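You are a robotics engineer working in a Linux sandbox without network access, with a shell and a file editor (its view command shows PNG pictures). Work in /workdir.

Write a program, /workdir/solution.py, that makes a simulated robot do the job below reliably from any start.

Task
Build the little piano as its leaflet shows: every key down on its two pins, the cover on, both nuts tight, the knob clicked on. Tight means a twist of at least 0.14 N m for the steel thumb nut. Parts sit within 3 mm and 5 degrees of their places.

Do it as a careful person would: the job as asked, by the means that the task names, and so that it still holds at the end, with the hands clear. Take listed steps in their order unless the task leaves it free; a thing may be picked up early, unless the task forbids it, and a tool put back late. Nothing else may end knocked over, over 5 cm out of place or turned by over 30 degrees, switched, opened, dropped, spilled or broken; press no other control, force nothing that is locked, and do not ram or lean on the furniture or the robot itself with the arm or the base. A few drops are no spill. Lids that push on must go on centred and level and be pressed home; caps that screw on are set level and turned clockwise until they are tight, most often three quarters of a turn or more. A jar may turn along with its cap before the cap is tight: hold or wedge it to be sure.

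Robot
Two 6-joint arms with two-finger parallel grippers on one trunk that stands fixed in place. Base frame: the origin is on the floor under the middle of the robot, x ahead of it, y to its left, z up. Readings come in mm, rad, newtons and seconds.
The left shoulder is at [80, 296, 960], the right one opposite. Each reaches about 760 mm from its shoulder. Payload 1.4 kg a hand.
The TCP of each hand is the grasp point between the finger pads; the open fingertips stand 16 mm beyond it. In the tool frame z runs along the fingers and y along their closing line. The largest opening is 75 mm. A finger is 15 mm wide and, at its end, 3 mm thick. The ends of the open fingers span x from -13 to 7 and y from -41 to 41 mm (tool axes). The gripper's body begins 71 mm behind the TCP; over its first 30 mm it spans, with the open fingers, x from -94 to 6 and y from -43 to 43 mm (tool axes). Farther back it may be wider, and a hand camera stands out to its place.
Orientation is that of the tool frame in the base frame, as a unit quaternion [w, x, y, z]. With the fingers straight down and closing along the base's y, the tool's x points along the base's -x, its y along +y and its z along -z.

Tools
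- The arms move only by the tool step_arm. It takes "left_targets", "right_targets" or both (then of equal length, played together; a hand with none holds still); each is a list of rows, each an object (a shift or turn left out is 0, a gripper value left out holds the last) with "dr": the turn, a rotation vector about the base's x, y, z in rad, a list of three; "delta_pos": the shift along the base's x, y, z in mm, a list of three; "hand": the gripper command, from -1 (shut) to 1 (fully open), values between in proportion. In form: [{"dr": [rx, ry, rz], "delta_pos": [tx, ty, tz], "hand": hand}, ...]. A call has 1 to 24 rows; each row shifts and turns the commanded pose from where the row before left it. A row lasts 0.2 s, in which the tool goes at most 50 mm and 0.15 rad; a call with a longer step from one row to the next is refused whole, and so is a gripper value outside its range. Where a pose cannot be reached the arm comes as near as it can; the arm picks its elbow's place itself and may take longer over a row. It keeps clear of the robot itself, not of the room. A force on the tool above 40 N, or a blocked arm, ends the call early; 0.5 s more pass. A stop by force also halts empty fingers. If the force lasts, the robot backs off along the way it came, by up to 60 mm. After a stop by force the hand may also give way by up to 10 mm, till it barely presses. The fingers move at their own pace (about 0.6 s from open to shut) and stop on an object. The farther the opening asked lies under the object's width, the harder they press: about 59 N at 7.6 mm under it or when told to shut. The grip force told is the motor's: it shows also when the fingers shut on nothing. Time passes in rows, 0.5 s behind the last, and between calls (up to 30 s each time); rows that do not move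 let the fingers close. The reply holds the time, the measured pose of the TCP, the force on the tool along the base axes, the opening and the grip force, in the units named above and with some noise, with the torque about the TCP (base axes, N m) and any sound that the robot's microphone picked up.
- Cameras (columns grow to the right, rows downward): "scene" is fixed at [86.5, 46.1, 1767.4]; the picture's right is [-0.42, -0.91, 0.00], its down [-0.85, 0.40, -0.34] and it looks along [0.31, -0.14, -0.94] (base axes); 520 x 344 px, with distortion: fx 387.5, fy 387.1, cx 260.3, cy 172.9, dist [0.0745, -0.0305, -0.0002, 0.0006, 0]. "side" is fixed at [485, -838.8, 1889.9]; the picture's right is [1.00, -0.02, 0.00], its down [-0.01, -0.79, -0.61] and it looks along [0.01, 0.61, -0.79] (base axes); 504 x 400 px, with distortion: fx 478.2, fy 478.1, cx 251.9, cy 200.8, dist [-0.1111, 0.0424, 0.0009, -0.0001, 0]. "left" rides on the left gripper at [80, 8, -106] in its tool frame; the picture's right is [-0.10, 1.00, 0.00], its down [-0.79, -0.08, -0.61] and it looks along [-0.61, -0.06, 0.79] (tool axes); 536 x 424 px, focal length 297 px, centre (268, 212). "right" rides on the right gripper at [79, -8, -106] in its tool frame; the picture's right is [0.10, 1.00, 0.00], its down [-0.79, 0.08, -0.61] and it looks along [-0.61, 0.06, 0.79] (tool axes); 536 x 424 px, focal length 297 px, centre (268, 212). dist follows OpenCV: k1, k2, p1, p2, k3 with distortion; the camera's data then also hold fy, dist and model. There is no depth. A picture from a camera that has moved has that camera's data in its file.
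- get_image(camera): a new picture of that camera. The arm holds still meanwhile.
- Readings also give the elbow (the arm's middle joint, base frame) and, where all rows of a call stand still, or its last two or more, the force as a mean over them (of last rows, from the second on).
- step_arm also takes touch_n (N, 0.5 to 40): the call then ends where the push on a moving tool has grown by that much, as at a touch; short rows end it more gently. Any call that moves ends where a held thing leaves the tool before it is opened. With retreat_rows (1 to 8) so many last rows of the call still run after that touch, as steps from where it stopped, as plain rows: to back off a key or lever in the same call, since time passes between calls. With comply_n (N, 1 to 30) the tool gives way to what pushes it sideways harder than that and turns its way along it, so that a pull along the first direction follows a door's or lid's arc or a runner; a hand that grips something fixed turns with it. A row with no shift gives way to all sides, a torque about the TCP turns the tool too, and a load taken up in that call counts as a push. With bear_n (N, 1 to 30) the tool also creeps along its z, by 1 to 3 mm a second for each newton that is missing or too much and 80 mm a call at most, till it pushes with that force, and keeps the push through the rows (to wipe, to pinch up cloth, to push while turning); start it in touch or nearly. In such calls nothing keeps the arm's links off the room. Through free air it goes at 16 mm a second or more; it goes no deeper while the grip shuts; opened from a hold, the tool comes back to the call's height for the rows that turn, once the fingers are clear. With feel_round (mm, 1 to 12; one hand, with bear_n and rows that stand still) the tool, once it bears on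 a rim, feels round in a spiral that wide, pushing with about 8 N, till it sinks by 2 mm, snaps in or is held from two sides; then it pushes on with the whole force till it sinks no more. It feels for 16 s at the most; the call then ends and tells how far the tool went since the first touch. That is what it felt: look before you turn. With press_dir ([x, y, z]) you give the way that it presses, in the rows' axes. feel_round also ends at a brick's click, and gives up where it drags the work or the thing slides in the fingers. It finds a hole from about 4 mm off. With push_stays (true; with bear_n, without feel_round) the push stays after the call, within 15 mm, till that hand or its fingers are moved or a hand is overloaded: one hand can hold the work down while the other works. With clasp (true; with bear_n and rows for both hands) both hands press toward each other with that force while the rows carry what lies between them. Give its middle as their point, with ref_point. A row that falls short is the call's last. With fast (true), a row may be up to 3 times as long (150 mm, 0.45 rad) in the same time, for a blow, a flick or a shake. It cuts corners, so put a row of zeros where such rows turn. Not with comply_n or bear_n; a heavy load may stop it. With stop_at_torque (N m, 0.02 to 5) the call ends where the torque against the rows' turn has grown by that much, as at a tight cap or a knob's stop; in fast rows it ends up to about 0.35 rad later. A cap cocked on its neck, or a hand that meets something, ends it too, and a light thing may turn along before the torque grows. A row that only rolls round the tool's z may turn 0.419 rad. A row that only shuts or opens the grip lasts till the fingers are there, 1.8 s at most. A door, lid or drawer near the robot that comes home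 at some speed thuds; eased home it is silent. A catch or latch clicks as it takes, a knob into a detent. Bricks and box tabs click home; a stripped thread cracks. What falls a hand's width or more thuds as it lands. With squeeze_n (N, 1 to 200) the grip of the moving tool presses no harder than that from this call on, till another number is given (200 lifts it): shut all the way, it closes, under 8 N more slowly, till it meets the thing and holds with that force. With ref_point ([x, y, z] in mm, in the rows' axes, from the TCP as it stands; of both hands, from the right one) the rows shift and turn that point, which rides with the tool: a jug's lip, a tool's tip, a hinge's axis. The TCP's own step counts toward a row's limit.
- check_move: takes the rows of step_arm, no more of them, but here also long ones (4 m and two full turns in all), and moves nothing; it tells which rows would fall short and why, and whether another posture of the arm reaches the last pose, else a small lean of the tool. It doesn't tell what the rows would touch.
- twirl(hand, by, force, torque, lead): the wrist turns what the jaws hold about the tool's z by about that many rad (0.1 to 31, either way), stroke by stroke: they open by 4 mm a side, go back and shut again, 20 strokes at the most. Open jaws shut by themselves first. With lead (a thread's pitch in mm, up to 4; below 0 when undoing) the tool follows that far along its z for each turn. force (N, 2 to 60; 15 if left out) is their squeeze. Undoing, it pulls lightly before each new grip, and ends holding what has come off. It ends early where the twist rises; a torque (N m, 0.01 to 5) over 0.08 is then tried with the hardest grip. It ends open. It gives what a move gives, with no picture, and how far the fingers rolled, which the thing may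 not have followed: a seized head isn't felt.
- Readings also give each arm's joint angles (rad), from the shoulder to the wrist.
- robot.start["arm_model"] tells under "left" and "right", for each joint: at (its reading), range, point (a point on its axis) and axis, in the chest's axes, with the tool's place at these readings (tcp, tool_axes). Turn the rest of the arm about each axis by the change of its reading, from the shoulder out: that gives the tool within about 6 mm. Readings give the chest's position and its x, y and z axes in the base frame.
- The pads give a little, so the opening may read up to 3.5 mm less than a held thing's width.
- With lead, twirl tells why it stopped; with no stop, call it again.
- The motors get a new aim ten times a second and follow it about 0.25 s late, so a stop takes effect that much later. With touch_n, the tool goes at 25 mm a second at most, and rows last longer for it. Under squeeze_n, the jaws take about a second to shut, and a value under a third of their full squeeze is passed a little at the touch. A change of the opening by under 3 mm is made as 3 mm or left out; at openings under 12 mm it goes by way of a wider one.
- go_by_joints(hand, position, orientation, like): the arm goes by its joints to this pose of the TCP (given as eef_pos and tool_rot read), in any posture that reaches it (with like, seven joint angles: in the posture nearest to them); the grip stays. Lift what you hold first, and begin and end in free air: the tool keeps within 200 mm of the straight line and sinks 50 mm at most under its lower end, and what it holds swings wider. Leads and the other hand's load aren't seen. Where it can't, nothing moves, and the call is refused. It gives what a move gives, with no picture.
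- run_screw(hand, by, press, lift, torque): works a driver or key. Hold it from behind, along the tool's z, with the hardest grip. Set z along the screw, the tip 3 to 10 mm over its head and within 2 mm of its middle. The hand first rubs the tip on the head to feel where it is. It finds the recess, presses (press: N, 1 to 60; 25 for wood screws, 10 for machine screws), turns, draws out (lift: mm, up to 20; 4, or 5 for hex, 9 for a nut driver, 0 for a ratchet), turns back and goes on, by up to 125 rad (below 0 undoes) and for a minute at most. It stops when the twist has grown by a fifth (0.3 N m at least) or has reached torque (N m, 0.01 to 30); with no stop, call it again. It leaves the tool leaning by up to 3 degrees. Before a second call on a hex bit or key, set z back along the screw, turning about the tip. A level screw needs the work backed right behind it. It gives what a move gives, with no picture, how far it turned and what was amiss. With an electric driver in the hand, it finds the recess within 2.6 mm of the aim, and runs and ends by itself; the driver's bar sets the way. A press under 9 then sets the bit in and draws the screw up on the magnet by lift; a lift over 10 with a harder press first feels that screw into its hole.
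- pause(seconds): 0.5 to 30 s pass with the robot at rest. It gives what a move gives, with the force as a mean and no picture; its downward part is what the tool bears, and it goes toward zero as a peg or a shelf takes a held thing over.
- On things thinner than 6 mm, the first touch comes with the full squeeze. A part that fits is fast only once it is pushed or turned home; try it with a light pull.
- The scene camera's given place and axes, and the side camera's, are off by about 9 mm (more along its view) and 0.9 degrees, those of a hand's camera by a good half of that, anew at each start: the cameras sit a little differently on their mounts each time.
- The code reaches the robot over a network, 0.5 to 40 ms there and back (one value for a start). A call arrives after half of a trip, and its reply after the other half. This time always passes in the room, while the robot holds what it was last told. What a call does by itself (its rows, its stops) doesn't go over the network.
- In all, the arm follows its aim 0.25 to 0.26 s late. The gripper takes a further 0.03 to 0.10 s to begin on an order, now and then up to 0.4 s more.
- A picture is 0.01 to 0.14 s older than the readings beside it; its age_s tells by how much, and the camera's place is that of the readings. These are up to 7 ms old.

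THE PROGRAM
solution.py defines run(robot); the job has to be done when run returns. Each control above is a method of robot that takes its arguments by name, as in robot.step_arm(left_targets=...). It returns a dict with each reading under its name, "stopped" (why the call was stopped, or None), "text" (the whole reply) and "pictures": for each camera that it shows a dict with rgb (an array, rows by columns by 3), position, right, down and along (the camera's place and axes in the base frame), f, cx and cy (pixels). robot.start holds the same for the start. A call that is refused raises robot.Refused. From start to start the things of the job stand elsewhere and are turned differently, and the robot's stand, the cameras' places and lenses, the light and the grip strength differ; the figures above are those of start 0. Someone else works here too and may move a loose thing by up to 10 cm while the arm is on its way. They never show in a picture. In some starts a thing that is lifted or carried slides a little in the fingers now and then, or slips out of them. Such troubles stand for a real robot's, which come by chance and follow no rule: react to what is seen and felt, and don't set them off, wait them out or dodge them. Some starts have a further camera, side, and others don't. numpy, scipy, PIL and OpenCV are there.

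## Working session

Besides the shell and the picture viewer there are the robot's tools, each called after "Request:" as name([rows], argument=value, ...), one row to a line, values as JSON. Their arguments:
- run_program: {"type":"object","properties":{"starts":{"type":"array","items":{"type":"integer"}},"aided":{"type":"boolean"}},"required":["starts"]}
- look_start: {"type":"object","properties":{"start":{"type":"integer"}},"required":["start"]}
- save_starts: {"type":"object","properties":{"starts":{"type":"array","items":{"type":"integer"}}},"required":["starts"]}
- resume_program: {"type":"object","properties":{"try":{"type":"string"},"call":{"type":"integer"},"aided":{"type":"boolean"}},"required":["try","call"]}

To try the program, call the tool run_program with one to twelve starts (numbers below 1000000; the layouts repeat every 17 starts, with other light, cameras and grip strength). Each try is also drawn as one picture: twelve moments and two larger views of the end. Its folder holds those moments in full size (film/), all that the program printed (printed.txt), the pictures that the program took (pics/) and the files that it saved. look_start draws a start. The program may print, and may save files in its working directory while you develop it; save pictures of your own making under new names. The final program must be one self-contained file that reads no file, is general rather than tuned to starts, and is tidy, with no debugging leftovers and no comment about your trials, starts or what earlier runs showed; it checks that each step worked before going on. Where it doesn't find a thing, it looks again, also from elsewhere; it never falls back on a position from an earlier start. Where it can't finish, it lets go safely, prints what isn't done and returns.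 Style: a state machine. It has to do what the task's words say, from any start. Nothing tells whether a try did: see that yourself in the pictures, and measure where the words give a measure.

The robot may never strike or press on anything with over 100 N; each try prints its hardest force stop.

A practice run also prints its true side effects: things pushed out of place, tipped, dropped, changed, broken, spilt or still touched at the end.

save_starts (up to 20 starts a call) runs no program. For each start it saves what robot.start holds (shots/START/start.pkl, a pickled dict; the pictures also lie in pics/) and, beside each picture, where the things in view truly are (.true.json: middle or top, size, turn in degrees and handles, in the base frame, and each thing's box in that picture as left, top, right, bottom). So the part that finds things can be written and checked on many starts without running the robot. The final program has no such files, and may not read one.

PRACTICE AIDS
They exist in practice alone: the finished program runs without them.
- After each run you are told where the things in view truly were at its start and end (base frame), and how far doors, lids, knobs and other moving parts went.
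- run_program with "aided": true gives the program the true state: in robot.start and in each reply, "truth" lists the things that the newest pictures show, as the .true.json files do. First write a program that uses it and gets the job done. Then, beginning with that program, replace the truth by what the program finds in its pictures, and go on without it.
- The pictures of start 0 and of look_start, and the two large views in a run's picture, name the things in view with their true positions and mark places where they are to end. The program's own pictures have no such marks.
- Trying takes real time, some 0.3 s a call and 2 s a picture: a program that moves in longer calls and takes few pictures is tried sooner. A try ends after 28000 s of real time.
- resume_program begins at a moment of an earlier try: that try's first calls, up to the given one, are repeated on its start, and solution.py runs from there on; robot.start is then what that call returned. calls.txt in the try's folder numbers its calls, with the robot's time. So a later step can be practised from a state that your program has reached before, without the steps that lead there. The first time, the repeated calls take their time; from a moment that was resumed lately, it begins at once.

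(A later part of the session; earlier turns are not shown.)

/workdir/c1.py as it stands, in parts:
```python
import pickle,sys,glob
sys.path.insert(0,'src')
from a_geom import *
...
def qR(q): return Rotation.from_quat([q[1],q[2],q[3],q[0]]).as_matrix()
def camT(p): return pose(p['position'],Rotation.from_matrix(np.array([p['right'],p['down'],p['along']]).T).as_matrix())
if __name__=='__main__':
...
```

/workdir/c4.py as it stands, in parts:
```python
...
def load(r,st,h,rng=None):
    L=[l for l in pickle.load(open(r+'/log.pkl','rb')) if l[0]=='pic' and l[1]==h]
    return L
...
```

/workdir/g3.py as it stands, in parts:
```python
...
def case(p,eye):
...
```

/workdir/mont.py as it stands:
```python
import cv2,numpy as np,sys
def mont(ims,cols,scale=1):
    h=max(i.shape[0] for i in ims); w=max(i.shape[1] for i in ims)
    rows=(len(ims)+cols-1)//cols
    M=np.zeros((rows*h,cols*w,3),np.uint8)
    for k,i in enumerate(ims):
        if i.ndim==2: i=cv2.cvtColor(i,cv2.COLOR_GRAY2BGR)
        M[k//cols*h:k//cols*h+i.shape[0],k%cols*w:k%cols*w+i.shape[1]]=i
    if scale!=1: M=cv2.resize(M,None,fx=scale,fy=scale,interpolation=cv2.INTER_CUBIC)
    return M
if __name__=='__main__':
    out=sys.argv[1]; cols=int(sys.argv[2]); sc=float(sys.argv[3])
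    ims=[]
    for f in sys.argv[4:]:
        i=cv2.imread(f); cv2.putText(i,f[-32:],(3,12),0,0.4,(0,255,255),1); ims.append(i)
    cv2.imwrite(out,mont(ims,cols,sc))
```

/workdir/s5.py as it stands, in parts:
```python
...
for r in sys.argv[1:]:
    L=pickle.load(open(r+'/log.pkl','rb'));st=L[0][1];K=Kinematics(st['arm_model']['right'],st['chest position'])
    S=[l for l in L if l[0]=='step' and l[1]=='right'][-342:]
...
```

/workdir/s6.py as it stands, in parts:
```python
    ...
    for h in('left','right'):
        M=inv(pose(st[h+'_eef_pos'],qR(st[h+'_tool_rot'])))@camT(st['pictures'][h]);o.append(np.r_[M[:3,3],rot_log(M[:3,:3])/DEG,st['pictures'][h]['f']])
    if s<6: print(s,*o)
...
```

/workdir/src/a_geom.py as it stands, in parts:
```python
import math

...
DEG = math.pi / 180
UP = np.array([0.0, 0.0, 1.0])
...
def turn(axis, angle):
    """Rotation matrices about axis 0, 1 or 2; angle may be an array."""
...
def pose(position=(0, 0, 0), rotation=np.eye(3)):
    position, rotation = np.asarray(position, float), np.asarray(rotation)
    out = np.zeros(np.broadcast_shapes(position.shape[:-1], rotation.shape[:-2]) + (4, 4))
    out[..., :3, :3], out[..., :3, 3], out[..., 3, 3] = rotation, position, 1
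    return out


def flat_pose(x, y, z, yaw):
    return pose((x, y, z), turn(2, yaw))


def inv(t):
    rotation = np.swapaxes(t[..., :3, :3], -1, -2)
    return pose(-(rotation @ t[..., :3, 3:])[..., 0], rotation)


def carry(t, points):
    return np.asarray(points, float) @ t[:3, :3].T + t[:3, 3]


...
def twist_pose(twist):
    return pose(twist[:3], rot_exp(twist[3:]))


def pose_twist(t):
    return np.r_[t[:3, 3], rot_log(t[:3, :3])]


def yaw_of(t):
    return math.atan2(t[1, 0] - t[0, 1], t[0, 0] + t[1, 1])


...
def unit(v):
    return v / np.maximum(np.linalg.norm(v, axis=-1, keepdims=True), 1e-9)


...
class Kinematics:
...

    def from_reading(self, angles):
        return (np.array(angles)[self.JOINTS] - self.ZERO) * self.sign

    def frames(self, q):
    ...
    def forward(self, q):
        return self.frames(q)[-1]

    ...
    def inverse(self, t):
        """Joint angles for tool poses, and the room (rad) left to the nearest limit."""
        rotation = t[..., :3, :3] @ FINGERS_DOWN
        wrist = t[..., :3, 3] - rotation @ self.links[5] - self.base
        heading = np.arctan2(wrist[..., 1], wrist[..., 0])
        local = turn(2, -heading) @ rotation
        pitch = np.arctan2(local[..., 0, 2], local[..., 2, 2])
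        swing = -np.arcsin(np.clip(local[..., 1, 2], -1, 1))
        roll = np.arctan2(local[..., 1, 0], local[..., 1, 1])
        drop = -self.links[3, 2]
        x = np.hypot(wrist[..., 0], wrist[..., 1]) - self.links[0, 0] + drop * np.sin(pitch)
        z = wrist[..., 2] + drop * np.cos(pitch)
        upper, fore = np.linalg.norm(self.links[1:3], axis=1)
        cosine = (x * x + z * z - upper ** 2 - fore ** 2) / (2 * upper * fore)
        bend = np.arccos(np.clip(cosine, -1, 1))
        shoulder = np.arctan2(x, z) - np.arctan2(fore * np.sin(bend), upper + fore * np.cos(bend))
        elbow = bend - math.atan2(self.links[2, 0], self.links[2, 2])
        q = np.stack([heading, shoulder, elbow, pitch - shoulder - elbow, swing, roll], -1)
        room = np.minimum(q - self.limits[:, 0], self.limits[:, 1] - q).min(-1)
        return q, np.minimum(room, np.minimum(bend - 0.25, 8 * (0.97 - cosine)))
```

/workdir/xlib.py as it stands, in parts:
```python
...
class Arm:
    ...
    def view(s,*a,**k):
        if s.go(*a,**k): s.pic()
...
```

View /workdir/v/a.png

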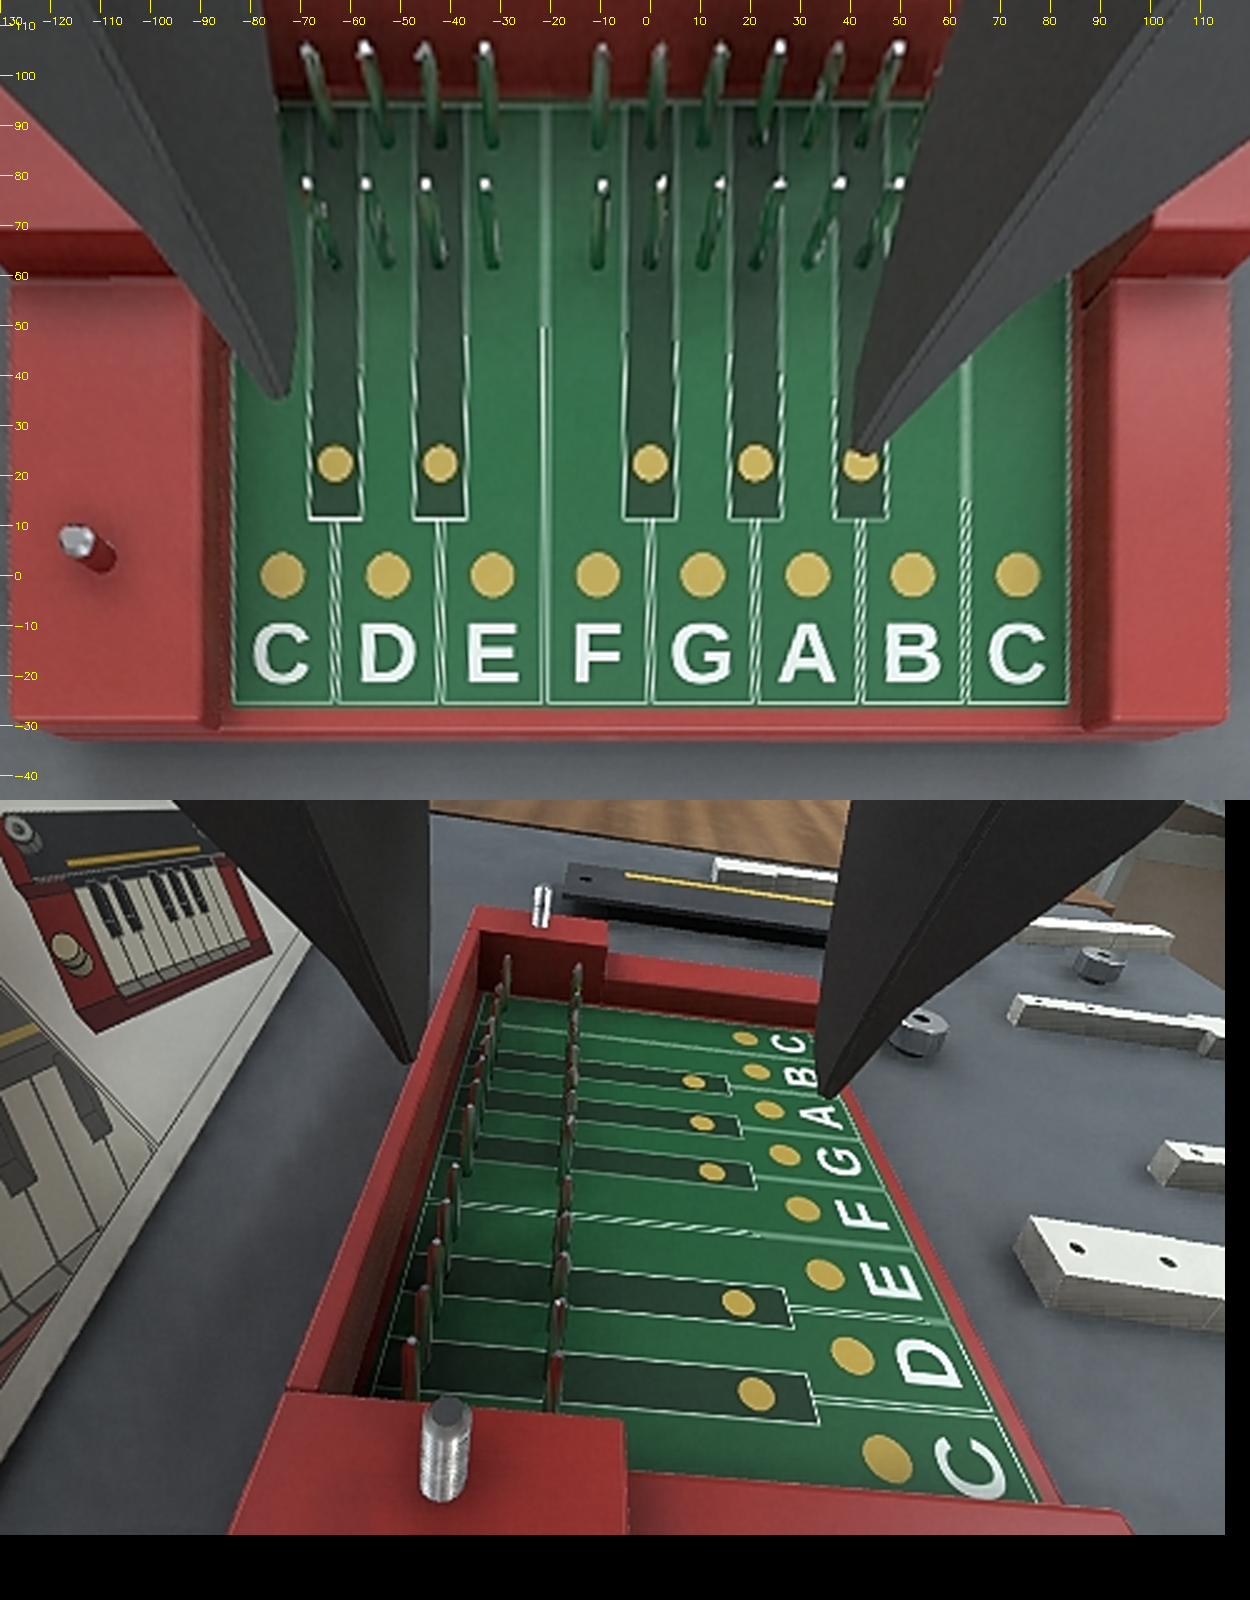

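```bash
cd /workdir && python - <<'E'
s=open('src/a_geom.py').read()
s=s.replace('''        """Joint angles for tool poses, and the room (rad) left to the nearest limit."""''','''        """Joint angles for tool poses; the elbow is straight for those out of reach."""''')
s=s.replace('''        elbow = bend - math.atan2(self.links[2, 0], self.links[2, 2])
        q = np.stack([heading, shoulder, elbow, pitch - shoulder - elbow, swing, roll], -1)
        room = np.minimum(q - self.limits[:, 0], self.limits[:, 1] - q).min(-1)
        return q, np.minimum(room, np.minimum(bend - 0.25, 8 * (0.97 - cosine)))
''','''        elbow = bend + self.straight
        return np.stack([heading, shoulder, elbow, pitch - shoulder - elbow, swing, roll], -1)

    def room(self, q):
        """How far (rad) the joints stay from their limits and from a straight elbow."""
        return np.minimum(q - self.limits[:, 0], self.limits[:, 1] - q).min(-1)
''')
s=s.replace('''axis=1)

    def from_reading''','''axis=1)
        self.straight = -math.atan2(self.links[2, 0], self.links[2, 2])
        self.limits[2, 0] = max(self.limits[2, 0], self.straight + 0.25)

    def from_reading''')
s=s.replace('''def yaw_of(t):''','''def adjoint(t):
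    """Carries twists (shift, turn) from the frame t to its parent frame."""
    out = np.zeros((6, 6))
    out[:3, :3] = out[3:, 3:] = t[:3, :3]
    out[:3, 3:] = np.cross(t[:3, 3], t[:3, :3].T).T
    return out


def yaw_of(t):''')
import shutil;shutil.copy('src/a_geom.py','a_geom.py')
open('src/a_geom.py','w').write(s)
E
sed -i "s#sys.path.insert(0,'src')##" c1.py
cat > src/b_shapes.py <<'E'


# --------------------------------------------------------------------------
# The kit. Every frame has its origin on the thing's underside; x runs from
# the low to the high notes, y from the keys' fronts to their tails.
# --------------------------------------------------------------------------
TABLE = 740.0
BOARD = 12.4
PITCH = 21.0
PIN_ROW = 100.0
PIN_TOP = 30.4
STUD_TOP = 53.0
STUDS = ((-96.0, 104.0), (96.0, 104.0))
SHAFT = (-104.0, 25.0)
SHAFT_TOP = 33.0
WHITE_X = [(i - 3.5) * PITCH for i in range(8)]
BLACK_X = [(i - 3) * PITCH for i in (0, 1, 3, 4, 5)]
NOWHERE = np.zeros(3)

# How a face stands out from what lies beyond its edge.
BRIGHT, DARK, ANY, RED = range(4)


class Shape:
    """A rigid thing as the boxes that it fills and as samples of its edges.

    An edge runs with its face on the left. It shows while that face is turned to
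    the eye and the face behind it, if one is given, is turned away.
    """

    def __init__(self, name, boxes, tints=(), turns=True):
        self.name, self.tints, self.turns = name, tints, turns
        self.boxes = np.array(boxes, float).reshape(-1, 2, 3)
        self.samples = np.zeros((0, 15))

    def add(self, points, tangents, contrast, facing, backing=NOWHERE, radius=0.0):
        columns = [np.broadcast_to(c, (len(points), 3)) for c in (points, tangents, facing, backing)]
        group = self.samples[-1, 14] + 1 if len(self.samples) else 0
        extra = np.tile([radius, contrast, group], (len(points), 1))
        self.samples = np.vstack([self.samples, np.hstack(columns + [extra])])

    def edge(self, a, b, contrast, facing=NOWHERE, backing=NOWHERE, radius=0.0):
        a, b = np.array(a, float), np.array(b, float)
        length = np.linalg.norm(b - a)
        trim = min(1.5, 0.3 * length)
        steps = np.linspace(trim, length - trim, max(2, round(1.5 * math.sqrt(length))))
        self.add(a + steps[:, None] * unit(b - a), unit(b - a), contrast, facing, backing, radius)

    def face(self, outline, z, contrast):
        for a, b in zip(outline, np.roll(outline, -1, 0)):
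            self.edge((*a, z), (*b, z), contrast, UP)

    def walls(self, outline, z0, z1, contrast, radius=0.0, rim=False):
        """The foot of each wall, its upright outlines and, with rim, its top outline."""
        corners = np.c_[outline, np.zeros(len(outline))]
        ends = np.roll(corners, -1, 0)
        normals = unit(np.cross(ends - corners, UP))
        for i, (a, b, normal) in enumerate(zip(corners, ends, normals)):
            self.edge(a + z0 * UP, b + z0 * UP, contrast, normal, radius=radius)
            after = normals[(i + 1) % len(normals)]
            if np.cross(normal, after)[2] > 0:
                self.edge(b + z0 * UP, b + z1 * UP, contrast, normal, after, radius)
                self.edge(b + z1 * UP, b + z0 * UP, contrast, after, normal, radius)
            if rim:
                self.edge(a + z1 * UP, b + z1 * UP, contrast, UP, normal, radius)

    def ring(self, centre, radius, contrast, count=10, part="top"):
        """A circle: a whole top, only its far half, or the near half of a foot."""
        out = turn(2, (np.arange(count) + 0.5) * 2 * math.pi / count)[:, :, 0]
        self.add(centre + radius * out, np.cross(UP, out), contrast,
                 out if part == "foot" else UP, out if part == "far" else NOWHERE)

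    def post(self, centre, radius, z0, z1, contrast):
        self.edge((*centre, z0), (*centre, z1), contrast, radius=radius)
        self.edge((*centre, z1), (*centre, z0), contrast, radius=radius)

    def outline(self, margin=0.0):
        (x0, y0, _), (x1, y1, _) = self.boxes[:, 0].min(0), self.boxes[:, 1].max(0)
        return np.c_[rectangle(x0 - margin, x1 + margin, y0 - margin, y1 + margin), np.zeros(4)]

    @property
    def height(self):
        return self.boxes[:, 1, 2].max()

    @property
    def middle(self):
        return self.outline().mean(0)


def rectangle(x0, x1, y0, y1):
    return np.array([(x0, y0), (x1, y0), (x1, y1), (x0, y1)], float)


def white_key(name, left, right):
    """A key whose tail spans left..right; the origin lies between its two holes."""
    outline = [(-10, -100), (10, -100)]
    outline += [(10, -63.5), (right, -63.5)] if right < 10 else []
    outline += [(right, 20), (left, 20)]
    outline += [(left, -63.5), (-10, -63.5)] if left > -10 else []
    shape = Shape(name, [(-10, -100, 0, 10, -63.5, 12), (left, -100, 0, right, 20, 12)],
                  [("light", (0, y, 12)) for y in (-40, -90, -65, -22, 0)])
    shape.face(outline, 12, BRIGHT)
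    shape.walls(outline, 0, 12, BRIGHT)
    for y in (-12, 12):
        shape.ring((0, y, 12), 1.75, DARK, 8)
    return shape


def black_key():
    shape = Shape("black key", [(-4.7, -63, 0, 4.7, 20, 12), (-4.2, -59, 0, 4.2, -21, 20.5)],
                  [("shade", (0, y, 8)) for y in (-21.5, -55, -38, -4, 13)])
    shape.walls(rectangle(-4.7, 4.7, -63, 20), 0, 12, DARK)
    shape.face(rectangle(-4.7, 4.7, -21, 20), 12, ANY)
    shape.face(rectangle(-3.8, 3.8, -59, -21), 20.5, ANY)
    for y in (-12, 12):
        shape.ring((0, y, 12), 1.75, DARK, 8)
    return shape


def key_cover():
    shape = Shape("cover", [(-107, -26, 11, 107, 24, 14), (-84, -20, 0, 84, 10, 11)],
                  [("yellow", (x, -17, 14)) for x in (0, -60, 60, -30, 30)])
    shape.face(rectangle(-75, 75, -19.5, -14.5), 14, BRIGHT)
    shape.face(rectangle(-107, 107, -26, 24), 14, ANY)
    for x, _ in STUDS:
        shape.ring((x, 0, 14), 3.3, ANY, 12)
    return shape


def thumb_nut():
    shape = Shape("nut", [(-10.5, -10.5, 0, 10.5, 10.5, 15)], [("spot", (0, 0, 15))], False)
    shape.ring((0, 0, 15), 3.2, DARK, 16)
    shape.ring((0, 0, 14.5), 10.3, ANY, 20, "far")
    shape.ring((0, 0, 0.3), 10.4, ANY, 16, "foot")
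    shape.post((0, 0), 10.5, 1, 14, ANY)
    return shape


def volume_knob():
    shape = Shape("knob", [(-11, -11, 0, 11, 11, 17)], [("cream", (0, 0, 17))], False)
    shape.ring((0, 0, 17), 10.3, BRIGHT, 24)
    shape.ring((0, 0, 0), 11, BRIGHT, 20, "foot")
    shape.post((0, 0), 11, 0, 10, BRIGHT)
    return shape


def piano_case():
    shape = Shape("case", [(-122, -6, 0, 108, 128, BOARD), (-122, 123, 0, 108, 128, 36),
                           (-122, -6, 0, -85.5, 128, 24), (85.5, -6, 0, 108, 128, 24),
                           (-122, 78, 0, -85.5, 128, 36), (85.5, 78, 0, 108, 128, 36)],
                  [("green", (-7, 61, BOARD)), ("red", (-104, 50, 24)), ("red", (97, 40, 24)),
                   ("red", (-104, 5, 24)), ("green", (60, 45, BOARD)), ("green", (-74, 45, BOARD))])
    shape.walls(rectangle(-121, 107, -5, 127), 1, 23, RED, 1.0)
    for a, b, z in (((-121, 77), (-121, -5), 23), ((-121, -5), (-86.5, -5), 23),
                    ((-86.5, -5), (-86.5, 77), 23), ((-86.5, 79), (-86.5, 122), 35),
                    ((86.5, 122), (86.5, 79), 35), ((86.5, 77), (86.5, -5), 23),
                    ((86.5, -5), (107, -5), 23), ((107, -5), (107, 77), 23),
                    ((107, 79), (107, 127), 35), ((107, 127), (-121, 127), 35),
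                    ((-121, 127), (-121, 79), 35), ((-85, 124), (85, 124), 35),
                    ((-85, -5), (85, -5), 11)):
        a, b = np.array((*a, z), float), np.array((*b, z), float)
        shape.edge(a, b, RED, UP, unit(np.cross(b - a, UP)), 1.0)
    shape.face(rectangle(-84.5, 84.5, -1, 121)[::-1], BOARD, RED)
    for x in WHITE_X:
        shape.ring((x, 25.6, BOARD), 4.3, RED, 8)
    for x in BLACK_X:
        shape.ring((x, 47.9, BOARD), 3.5, RED, 8)
    return shape


CASE, BLACK, COVER, NUT, KNOB = piano_case(), black_key(), key_cover(), thumb_nut(), volume_knob()
KEY_C = white_key("white key C/F", -10, 4.8)
KEY_D = white_key("white key D/G/A", -4.8, 4.8)
KEY_E = white_key("white key E/B", -4.8, 10)
KEY_TOP = white_key("top white key", -10, 10)
WHITES = (KEY_C, KEY_D, KEY_E, KEY_TOP)

# A finger's outline in the tool frame, y counted from its pad: the back edge from the
# body to the tip, then the outer ridge back to the body.
FINGER = np.array([(-70, 3.2, -58), (-45, 1.8, -30.4), (-7.15, -0.37, 11.7), (5.8, 0, 13.35),
                   (5.8, 2.7, 13.35), (5.6, 7.58, -13.3), (5.9, 24.35, -54.5), (6, 25, -70)])


def finger_outlines(width):
    return [(FINGER + (0, width / 2, 0)) * (1, side, 1) for side in (1, -1)]


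def finger_shape(width):
    shape = Shape("fingers", [])
    for outline in finger_outlines(width):
        for a, b in zip(outline[1:6], outline[2:7]):
            shape.edge(a, b, ANY)
    return shape
E
cat > src/c_vision.py <<'E'


# --------------------------------------------------------------------------
# Seeing: shapes are laid over a picture and moved till their edges fit it
# --------------------------------------------------------------------------
Fit = namedtuple("Fit", "pose root target support seen")
DIRECTIONS = 16


def camera_pose(picture):
    axes = np.array([picture[key] for key in ("right", "down", "along")], float).T
    return pose(picture["position"], Rotation.from_matrix(axes).as_matrix())


def behind_boxes(points, eye, boxes, margin):
    """Which points the boxes, grown by the margin, hide from the eye."""
    if not len(boxes):
        return np.zeros(len(points), bool)
    ray = (eye - points)[:, None]
    ray = np.where(np.abs(ray) < 1e-9, 1e-9, ray)
    a = (boxes[:, 0] - margin - points[:, None]) / ray
    b = (boxes[:, 1] + margin - points[:, None]) / ray
    enter, leave = np.minimum(a, b).max(2), np.maximum(a, b).min(2)
    return ((leave > np.maximum(enter, 0)) & (enter < 1)).any(1)


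class Lens:
    """A pinhole camera and the pixels that its gripper leaves free."""

    def __init__(self, picture):
        self.focal = picture["f"]
        self.centre = np.array([picture["cx"], picture["cy"]]) - 0.5
        self.free = np.zeros(picture["rgb"].shape[:2], np.uint8)
        self.free[4:-4, 4:-4] = 1

    def project(self, points):
        return points[..., :2] / np.maximum(points[..., 2:], 1.0) * self.focal + self.centre

    def pixels(self, uv):
        height, width = self.free.shape
        uv = (uv + 0.5).astype(int)
        return np.clip(uv[..., 1], 0, height - 1), np.clip(uv[..., 0], 0, width - 1)

    def shows(self, points):
        return self.free[self.pixels(self.project(points))] > 0

    def mask_gripper(self, mount, width, margin=2, fingers=True):
        outlines = [np.array([(7, y, z) for y, z in ((-90, -59), (90, -59), (90, -120), (-90, -120))])]
        outlines += finger_outlines(width) if fingers else []
        mask = np.zeros_like(self.free)
        for outline in outlines:
            uv = self.project(carry(inv(mount), outline))
            cv2.fillPoly(mask, [np.round(uv).astype(np.int32)], 1)
        disc = cv2.getStructuringElement(cv2.MORPH_ELLIPSE, (2 * margin + 1,) * 2)
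        self.free = self.free & (1 - cv2.dilate(mask, disc))


class View(Lens):
    """A picture, freed of distortion, with its edge maps and tints."""

    def __init__(self, picture):
        super().__init__(picture)
        rgb = picture["rgb"]
        if picture.get("dist") is not None:
            matrix = np.diag([self.focal, self.focal, 1.0])
            matrix[:2, 2] = self.centre
            given = matrix.copy()
            given[1, 1] = picture.get("fy", self.focal)
            rgb = cv2.undistort(rgb, given, np.array(picture["dist"], float), None, matrix)
        self.rgb = rgb.astype(np.float32)
        planes = [self.rgb.mean(2), self.rgb[..., 0] - self.rgb[..., 1]]
        self.planes = [cv2.GaussianBlur(plane, (0, 0), 0.6) for plane in planes]
        self.faint = [2.5 + 0.02 * cv2.blur(planes[0], (5, 5)), np.full_like(planes[1], 5.0)]
        self.maps, self.tints = {}, None

    def edge_maps(self, reach):
        """For each contrast and direction, how strong an edge lies within reach of a pixel."""
        if reach not in self.maps:
            if reach:
                size = (2 * reach + 1,) * 2
                self.maps[reach] = np.array([cv2.blur(cv2.dilate(m, np.ones(size, np.uint8)), size)
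                                             for m in self.edge_maps(0)])
            else:
                light, red = map(self.directed_edges, self.planes, self.faint)
                self.maps[0] = np.concatenate([light, np.maximum(light[:8], light[8:]), red])
        return self.maps[reach]

    @staticmethod
    def directed_edges(plane, faint):
        plane = cv2.GaussianBlur(plane, (0, 0), 0.6)
        size, angle = cv2.cartToPolar(*(cv2.Sobel(plane, -1, *d, scale=1 / 8) for d in ((1, 0), (0, 1))))
        strength = (255 * size ** 2 / (size ** 2 + faint ** 2)).astype(np.uint8)
        angle = (angle * (256 / (2 * math.pi))).astype(np.int32).astype(np.uint8)
        return np.array([strength * (angle - np.uint8((16 * k - 13) % 256) < 26)
                         for k in range(DIRECTIONS)])

    def edge_strength(self, reach, uv, normal, contrast):
        k = np.round(np.arctan2(normal[..., 1], normal[..., 0]) * DIRECTIONS / (2 * math.pi)).astype(int)
        layer = np.choose(contrast, [k % 16, (k + 8) % 16, 16 + k % 8, 24 + k % 16])
        return self.edge_maps(reach)[(layer, *self.pixels(uv))] / 255

    def nearest_edges(self, uv, normal, contrast, reach):
        """Along each normal: the distance to the best edge within reach, and its strength."""
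        steps = np.arange(-reach - 1, reach + 1.01, 0.25)
        grid = (uv[:, None, None] + steps[:, None, None] * normal[:, None, None]
                + np.array([-1, 0, 1])[:, None] * (normal[:, ::-1] * (1, -1))[:, None, None])
        grid = grid.reshape(len(uv), -1, 2).astype(np.float32)
        light, red = (cv2.remap(plane, grid, None, cv2.INTER_CUBIC).reshape(len(uv), -1, 3).mean(2)
                      for plane in self.planes)
        profile = np.where(contrast[:, None] == RED, red, light)
        slope = (profile[:, 6:] - profile[:, :-6]) / 1.5
        slope = np.choose(contrast[:, None], [slope, -slope, np.abs(slope), slope])
        a, b, c, steps = slope[:, :-2], slope[:, 1:-1], slope[:, 2:], steps[4:-4]
        peaks = np.where((b >= a) & (b > c), np.maximum(b, 0), 0)
        best = np.arange(len(uv)), (peaks / (1 + (steps / (0.6 * reach)) ** 2)).argmax(1)
        between = 0.5 * (a - c)[best] / np.minimum((a - 2 * b + c)[best], -1e-6)
        faint = np.where(contrast == RED, *(f[self.pixels(uv)] for f in self.faint[::-1]))
        strength = peaks[best] ** 2 / (peaks[best] ** 2 + faint ** 2)
        return steps[best[1]] + 0.25 * np.clip(between, -1, 1), strength

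    def tint(self, name):
        if self.tints is None:
            r, g, b = cv2.split(cv2.GaussianBlur(self.rgb, (0, 0), 0.8) + 5)
            light = (r + g + b) / 3
            small = np.where(self.free, light, np.median(light[self.free > 0]))[::4, ::4]
            around = cv2.medianBlur(np.clip(small, 1, 255).astype(np.uint8), 31)
            around = cv2.resize(around, light.shape[::-1])
            self.tints = {"light": (light > 1.15 * around) & (np.abs(r - b) < 0.25 * light),
                          "shade": light < 0.92 * around,
                          "spot": light < 0.8 * cv2.medianBlur(np.clip(light, 0, 255).astype(np.uint8), 15),
                          "cream": (light > 1.1 * around) & (r > 1.04 * b) & (r < 1.6 * b),
                          "yellow": (np.minimum(r, g) > 1.3 * b) & (light > around),
                          "red": r > 1.35 * g, "green": g > 1.15 * r}
        return self.tints[name]

    def trace(self, samples, poses):
        """Where the samples lie for one or many poses in the camera frame."""
        rotation = np.swapaxes(poses[..., :3, :3], -1, -2)
        points = samples[:, :3] @ rotation + poses[..., None, :3, 3]
        tangents, facing, backing = (samples[:, k:k + 3] @ rotation for k in (3, 6, 9))
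        to_eye = -unit(points)
        shown = ((facing * to_eye).sum(-1) >= 0.1 * samples[:, 6:9].any(1)) & ((backing * to_eye).sum(-1) <= 0)
        outward = np.cross(tangents, to_eye)
        shown &= (outward ** 2).sum(-1) > 0.04
        points = points + samples[:, 12:13] * unit(outward)
        return points, -unit(outward[..., :2]), shown

    def visible(self, shape, at, others):
        """The samples that show at this pose, and their share of those that might."""
        points, _, shown = self.trace(shape.samples, at)
        shown &= ~behind_boxes(carry(inv(at), points), inv(at)[:3, 3], shape.boxes, -0.7)
        possible = shown.sum()
        shown &= self.shows(points)
        for other, place in others:
            shown[shown] = ~behind_boxes(carry(inv(place), points[shown]), inv(place)[:3, 3], other.boxes, 0.7)
        return shape.samples[shown], shown.sum() / max(possible, 1)

    def linearise(self, samples, at):
        """Pixels, their normals and how the pixels move with a twist of the shape."""
        points, normal, _ = self.trace(samples, at)
        lens = np.zeros((len(points), 2, 3))
        lens[:, 0, 0] = lens[:, 1, 1] = 1
        lens[:, :, 2] = -points[:, :2] / points[:, 2:]
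        shift = (self.focal / points[:, 2, None, None] * lens) @ at[:3, :3]
        motion = np.concatenate([shift, np.cross(samples[:, None, :3], shift)], 2)
        return self.project(points), normal, motion, self.focal / points[:, 2]

    def search(self, shape, guess, spread, others):
        """The pose within the spread (a twist covariance) whose edges meet most in the picture."""
        rng, root = np.random.default_rng(0), np.linalg.cholesky(spread + 1e-12 * np.eye(6))
        cloud, best, jitter = None, np.zeros(6), None
        for reach in (12, 6, 3, 1):
            samples, _ = self.visible(shape, guess @ twist_pose(root @ best), others)
            if len(samples) < 8:
                break
            samples = samples[::1 + len(samples) // 160]
            uv, normal, motion, _ = self.linearise(samples, guess @ twist_pose(root @ best))
            motion = motion @ root
            stiffness = np.einsum("nik,nil->kl", motion, motion) / len(uv)
            if cloud is None and reach > 1 and np.trace(stiffness) < 2 * reach ** 2:
                continue
            for _ in range(2):
                noise = rng.standard_normal((1000, 6))
                cloud = noise if cloud is None else np.repeat(cloud, 25, 0) + noise @ jitter.T
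                moved = uv + np.einsum("nik,mk->mni", motion, cloud - best, optimize=True)
                score = self.edge_strength(reach, moved, normal, samples[:, 13].astype(int)).mean(1)
                cloud = cloud[np.argsort(0.004 * (cloud ** 2).sum(1) - score)[:40]]
                jitter = np.linalg.cholesky(np.linalg.inv(4 * np.eye(6) + 3 * stiffness / reach ** 2))
            best = cloud[0]
        return guess @ twist_pose(root @ best)

    def fit(self, shape, guess, spread, others=()):
        """Fits a shape near its guessed pose; None if too little of it shows.

        The picture holds the twist d away from the fitted pose to root @ d = target.
        """
        at, prior = self.search(shape, guess, spread, others), np.linalg.inv(spread + 1e-12 * np.eye(6))
        for step, reach in enumerate((3.5, 2.5, 2.0, 2.0)):
            if step % 2 == 0:
                samples, seen = self.visible(shape, at, others)
            if len(samples) < 8:
                return None
            uv, normal, motion, scale = self.linearise(samples, at)
            gap, strength = self.nearest_edges(uv, normal, samples[:, 13].astype(int), reach)
            rows = np.einsum("ni,nik->nk", normal, motion)
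            offset, twist = pose_twist(inv(guess) @ at), np.zeros(6)
            for _ in range(4):
                miss = gap - rows @ twist
                weight = strength / (1 + (miss / (0.25 * reach)) ** 2) / (0.4 ** 2 + (0.2 * scale) ** 2)
                information = rows.T @ (weight[:, None] * rows)
                twist = np.linalg.solve(information + prior, rows.T @ (weight * gap) - prior @ offset)
            at = at @ twist_pose(twist)
        miss = gap - rows @ twist
        basis, root = np.linalg.qr(np.sqrt(weight)[:, None] * rows)
        support = np.mean(strength / (1 + (miss / (0.7 + 0.25 * scale)) ** 4))
        return Fit(at, root, basis.T @ (np.sqrt(weight) * miss), support, seen)

    def propose(self, shape, camera, spots, reach=3):
        """Scores the shape lying flat with its first tinted point at each spot, any way round."""
        (tint, anchor), to_camera = shape.tints[0], inv(camera)
        points = carry(to_camera, np.c_[spots, np.full(len(spots), TABLE + anchor[2])])
        spots = spots[self.shows(points) & self.tint(tint)[self.pixels(self.project(points))]]
        turns = turn(2, np.arange(0, 360, 4 if shape.turns else 360) * DEG)
        rotation = np.tile(turns, (len(spots), 1, 1))
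        places = np.repeat(np.c_[spots, np.full(len(spots), TABLE + anchor[2])], len(turns), 0)
        places = places - rotation @ np.array(anchor, float)
        for tint, point in shape.tints[1:]:
            points = carry(to_camera, places + rotation @ np.array(point, float))
            keep = self.tint(tint)[self.pixels(self.project(points))] | ~self.shows(points)
            rotation, places = rotation[keep], places[keep]
        poses = pose(places, rotation)
        for count, samples in ((1500, shape.samples[::1 + len(shape.samples) // 40]), (300, shape.samples)):
            scores = [np.zeros(0)]
            for first in range(0, len(poses), 2000):
                points, normal, shown = self.trace(samples, to_camera @ poses[first:first + 2000])
                seen = shown & self.shows(points)
                strength = self.edge_strength(reach, self.project(points), normal, samples[:, 13].astype(int))
                scores.append((strength * seen).sum(1) / (0.7 * seen.sum(1) + 0.3 * shown.sum(1) + 1))
            scores = np.concatenate(scores)
            order = np.argsort(-scores)[:count]
            poses, scores = poses[order], scores[order]
        return poses, scores
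E
sed -i 's/^import math$/import math\nfrom collections import namedtuple/' src/a_geom.py
```

```text
(no output)
```

```bash
cd /workdir && cat > src/d_belief.py <<'E'


# --------------------------------------------------------------------------
# One Kalman filter holds the arms' true build and the things' places
# --------------------------------------------------------------------------
class Belief:
    def __init__(self):
        self.mean, self.cov = np.zeros(0), np.zeros((0, 0))
        self.first_mean, self.first_sigma = np.zeros(0), np.zeros(0)

    def allot(self, sigma, mean=0.0):
        """Adds unknowns and returns their indices."""
        index = len(self.mean) + np.arange(len(sigma))
        mean = np.broadcast_to(mean, len(sigma))
        self.mean, self.first_mean = np.r_[self.mean, mean], np.r_[self.first_mean, mean]
        self.first_sigma = np.r_[self.first_sigma, sigma]
        self.cov = np.pad(self.cov, (0, len(sigma)))
        self.cov[index, index] = np.square(sigma)
        return index

    def fade(self, index, kept):
        """Lets unknowns of zero mean drift, keeping only a share of what is known."""
        self.mean[index] *= kept
        self.cov[index] *= kept
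        self.cov[:, index] *= kept
        self.cov[index, index] += (1 - kept ** 2) * self.first_sigma[index] ** 2

    def surprise(self, rows, gap):
        return gap @ np.linalg.solve(rows @ self.cov @ rows.T + np.eye(len(gap)), gap)

    def absorb(self, rows, gap):
        """Takes in readings of unit noise; a surprising one counts for less."""
        noise = max(1.0, self.surprise(rows, gap) / 20) ** 2
        shared = rows @ self.cov
        gain = np.linalg.solve(shared @ rows.T + noise * np.eye(len(gap)), shared).T
        self.mean = self.mean + gain @ gap
        self.cov = self.cov - gain @ shared
        self.cov = (self.cov + self.cov.T) / 2


# Joint readings, and on which side of its play each joint rests (-1..1).
Stance = namedtuple("Stance", "q play")


class ArmModel:
    """Where the tool and the camera truly are for given joint readings."""

    def __init__(self, belief, start, side):
        self.belief = belief
        self.kinematics = Kinematics(start["arm_model"][side], start["chest position"])
        self.given_mount = inv(read_pose(start, side)) @ camera_pose(start["pictures"][side])
        self.offset = belief.allot([3.5 * DEG] * 6)
        self.footing = belief.allot([10, 10, 10, 1.5 * DEG, 1.5 * DEG, 0.1 * DEG])
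        self.mounting = belief.allot([4.5] * 3 + [0.55 * DEG] * 3)
        self.play = belief.allot(np.array([8, 3, 3, 4, 8, 8]) * 0.01 * DEG,
                                 np.array([13, 0, 0, 0, 6, 6]) * 0.01 * DEG)
        self.sag = belief.allot([0.5 * DEG] * 3)
        self.slop = belief.allot([0.08 * DEG, 0.06 * DEG, 0.06 * DEG] + [0.12 * DEG] * 3)
        self.pictured = Stance(np.zeros(6), np.zeros(6))

    def mount(self):
        return self.given_mount @ twist_pose(self.belief.mean[self.mounting])

    def base(self):
        at = self.kinematics.base
        return pose(at) @ twist_pose(self.belief.mean[self.footing]) @ pose(-at)

    def kept(self, q):
        """How much of the slop that the last picture showed still holds at q."""
        return np.exp(-np.linalg.norm(q - self.pictured.q, axis=-1, keepdims=True) / 0.3)

    def levers(self, q):
        frames = self.kinematics.frames(q)
        reach = [np.linalg.norm(f[..., :2, 3] - self.kinematics.base[:2], axis=-1) for f in frames]
        return np.stack([(reach[5] + reach[6]) / 2 - reach[i] for i in (1, 2, 3)], -1) / 400

    def deviation(self, q, play):
        x = self.belief.mean
        out = x[self.offset] - x[self.play] * play + x[self.slop] * self.kept(q)
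        out[..., 1:4] += x[self.sag] * self.levers(q)
        return out

    def tool(self, stance):
        return self.base() @ self.kinematics.forward(stance.q + self.deviation(*stance))

    def angles_for(self, tool, play=0.0):
        """The readings that bring the tool to true poses, and the room that they leave."""
        true = self.kinematics.inverse(inv(self.base()) @ tool)
        q = true - self.deviation(true - self.belief.mean[self.offset], play)
        return q, np.minimum(self.kinematics.room(q), true[..., 2] - self.kinematics.straight - 0.15)

    def camera_motion(self, stance):
        """The camera's twist in the base frame for a change of each unknown."""
        frames = self.base() @ np.array(self.kinematics.frames(stance.q + self.deviation(*stance)))
        screws = np.array([adjoint(f)[:, 3 + k] for f, k in zip(frames, Kinematics.AXES)]).T
        out = np.zeros((6, len(self.belief.mean)))
        out[:, self.offset] = out[:, self.slop] = screws
        out[:, self.play] = -screws * stance.play
        out[:, self.sag] = screws[:, 1:4] * self.levers(stance.q)
        out[:, self.footing] = adjoint(self.base() @ pose(self.kinematics.base))
        out[:, self.mounting] = adjoint(frames[6] @ self.mount())
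        return out

    def begin_picture(self, stance):
        moved = np.abs(stance.q - self.pictured.q).max() > 0.0012
        self.belief.fade(self.slop, self.kept(stance.q)[0] * (0.8 if moved else 0.99))
        self.pictured = stance


def read_pose(reply, side):
    w, x, y, z = reply[side + "_tool_rot"]
    return pose(reply[side + "_eef_pos"], Rotation.from_quat([x, y, z, w]).as_matrix())


class Thing:
    """A part of the kit. It lies on the table, is held by an arm or sits on the case."""

    def __init__(self, belief, shape, at, sigma=(30, 30, 0.3)):
        self.belief, self.shape = belief, shape
        self.holder = self.grip = self.carrier = self.seat = None
        self.index = belief.allot(sigma, (*at[:2, 3], yaw_of(at)))
        self.sightings = 0

    @property
    def pose(self):
        if self.holder:
            return self.holder.tool @ self.grip
        if self.carrier:
            return self.carrier.pose @ self.seat
        x, y, yaw = self.belief.mean[self.index]
        return flat_pose(x, y, TABLE, yaw)

    @property
    def middle(self):
        return carry(self.pose, self.shape.middle)

    @property
    def loose(self):
        return not (self.holder or self.carrier)

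    def motion(self):
        """Its twist in the base frame for a change of each unknown."""
        if self.carrier:
            return self.carrier.motion()
        out = np.zeros((6, len(self.belief.mean)))
        out[:, self.index] = adjoint(pose(self.pose[:3, 3]))[:, [0, 1, 5]]
        return out

    def doubt(self, shift, angle):
        """Allows for the thing having been moved by about so much."""
        self.belief.cov[self.index, self.index] += np.square([shift, shift, angle])

    def lay(self, at, shift, angle):
        self.holder = self.carrier = None
        self.belief.fade(self.index, 0.0)
        self.belief.mean[self.index] = *at[:2, 3], yaw_of(at)
        self.belief.cov[self.index, self.index] = np.square([shift, shift, angle])


def sighting_rows(model, stance, thing):
    """Where the camera should see the thing, and how that twists with each unknown."""
    at = thing.pose
    rows = adjoint(inv(at)) @ (thing.motion() - model.camera_motion(stance))
    return inv(model.tool(stance) @ model.mount()) @ at, rows


def sighting_equation(model, stance, thing, fit):
    """A fit of a thing (of the fingers, for None) as a reading for the filter."""
    if thing is None:
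        expected, rows = inv(model.mount()), np.zeros((6, len(model.belief.mean)))
        rows[:, model.mounting] = -adjoint(model.mount())
        wobble = spread_of(0.3, 0.25 * DEG)
    else:
        expected, rows = sighting_rows(model, stance, thing)
        wobble = spread_of(0.04, 0.03 * DEG) if thing.shape is CASE else spread_of(0.3, 0.35 * DEG)
    noise = np.linalg.cholesky(np.eye(6) + fit.root @ wobble @ fit.root.T)
    gap = fit.target - fit.root @ pose_twist(inv(fit.pose) @ expected)
    return np.linalg.solve(noise, fit.root @ rows), np.linalg.solve(noise, gap)


def spread_of(shift, angle):
    return np.diag(np.r_[np.broadcast_to(shift, 3), np.broadcast_to(angle, 3)] ** 2.0)


def replay(belief, shots):
    """Runs the filter over the shots again, linearised about its present mean."""
    about, equations = belief.mean.copy(), []
    for model, stance, sightings in shots:
        about[model.slop] = 0
    belief.mean = about.copy()
    for model, stance, sightings in shots:
        equations.append([sighting_equation(model, stance, *s) for s in sightings])
    belief.mean, belief.cov = belief.first_mean.copy(), np.diag(belief.first_sigma ** 2)
    for (model, stance, _), shot in zip(shots, equations):
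        model.begin_picture(stance)
        for rows, gap in shot:
            belief.absorb(rows, gap - rows @ (belief.mean - about))
E
cat > dev.py <<'E'
import glob,pickle,sys,time,json
import numpy as np
np.set_printoptions(suppress=True,linewidth=200,precision=2)
from mont import mont
for _f in sorted(glob.glob('/workdir/src/*.py')): exec(compile(open(_f).read(),_f,'exec'))
def drawfit(im,view,shape,at,others=(),sc=2,col=(0,255,0)):
    s,_=view.visible(shape,at,others)
    if len(s):
        for u in (view.project(view.trace(s,at)[0])+.5)*sc-.5: cv2.circle(im,tuple((u*16).astype(int).tolist()),14,col,-1,cv2.LINE_AA,4)
def canvas(view,sc=2,g=0.75):
    return cv2.resize((255*(view.rgb[...,::-1]/255)**g).astype(np.uint8),None,fx=sc,fy=sc,interpolation=cv2.INTER_CUBIC)
def label(im,view,p,t,sc=2):
    u=view.project(p)*sc;return (im.shape[1]-int(u[0]),im.shape[0]-int(u[1])),t
def truth(s):
    th={}
    for f in glob.glob(f'/workdir/shots/{s%17}/pics/*.true.json'):
        for t in json.load(open(f))['things']: th[(t['name'],tuple(t['centre']))]=t
    return list(th.values())
def truepose(t,shape):
    return flat_pose(*t['centre'][:2],740,t['yaw']*DEG)@pose(-shape.middle)
E
cat > t4.py <<'E'
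from dev import *
def table_grid(step):
    return np.stack(np.meshgrid(np.arange(60,900,step),np.arange(-800,600,step)),-1).reshape(-1,2).astype(float)
for s in range(17):
    st=pickle.load(open(f'shots/{s}/start.pkl','rb'));p=st['pictures']['scene'];t0=time.time()
    v=View(p);C=camera_pose(p);P,sc=v.propose(CASE,C,table_grid(6),2)
    f=v.fit(CASE,inv(C)@P[0],spread_of((8,8,5),(.01,.01,.08)))
    T=truepose([t for t in truth(s) if 'case' in t['name']][0],CASE)
    print(s,sc[0].round(2),round(f.support,2),round(f.seen,2),pose_twist(inv(T)@C@f.pose)*[1,1,1,57,57,57],round(time.time()-t0,2))
E
python t4.py
```

```text
0 0.75 0.77 1.0 [  8.5  -10.14  -4.35  -0.15  -1.23  -0.79] 0.39
1 0.66 0.66 1.0 [-7.55  0.74  7.92  1.38  0.46 -0.31] 0.2
2 0.74 0.74 1.0 [ 1.41 11.06  0.67 -0.53  0.08 -0.15] 0.22
3 0.74 0.77 1.0 [22.06 -1.67  3.7   0.29 -0.02 -1.56] 0.49
4 0.79 0.85 1.0 [  6.11 -12.82   3.58   0.23   0.03  -0.13] 0.25
5 0.47 0.69 1.0 [  4.55  -2.06 -11.87  -0.06   0.11  -0.17] 0.23
6 0.79 0.82 1.0 [-5.9  -0.66 -1.79  0.26  0.47  0.69] 0.28
7 0.72 0.75 1.0 [-1.08  4.42 -0.29  0.36  0.09 -0.73] 0.28
8 0.73 0.78 1.0 [-8.86 -9.13  8.24  0.26  0.05 -1.07] 0.31
9 0.77 0.76 1.0 [ 3.39 -8.73 -1.31 -0.02  0.44  0.36] 0.26
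10 0.75 0.75 1.0 [-0.68  3.75  4.88  0.84  0.85 -0.19] 0.29
11 0.76 0.8 1.0 [-11.56  -3.22   0.06   0.01  -0.04   1.06] 0.27
12 0.82 0.83 1.0 [-5.86 -7.11 17.34  0.54  0.07 -0.31] 0.26
13 0.7 0.71 1.0 [-19.88 -11.13  -5.99   0.82   1.06   0.5 ] 0.23
14 0.77 0.74 1.0 [ 8.33 -0.24 -3.36  0.41 -0.03  1.07] 0.42
15 0.68 0.71 1.0 [ 13.27 -12.56  -2.01  -0.26  -0.17   0.21] 0.31
16 0.78 0.77 1.0 [-5.13 11.21 -6.99  1.34 -0.01 -1.42] 0.25
```

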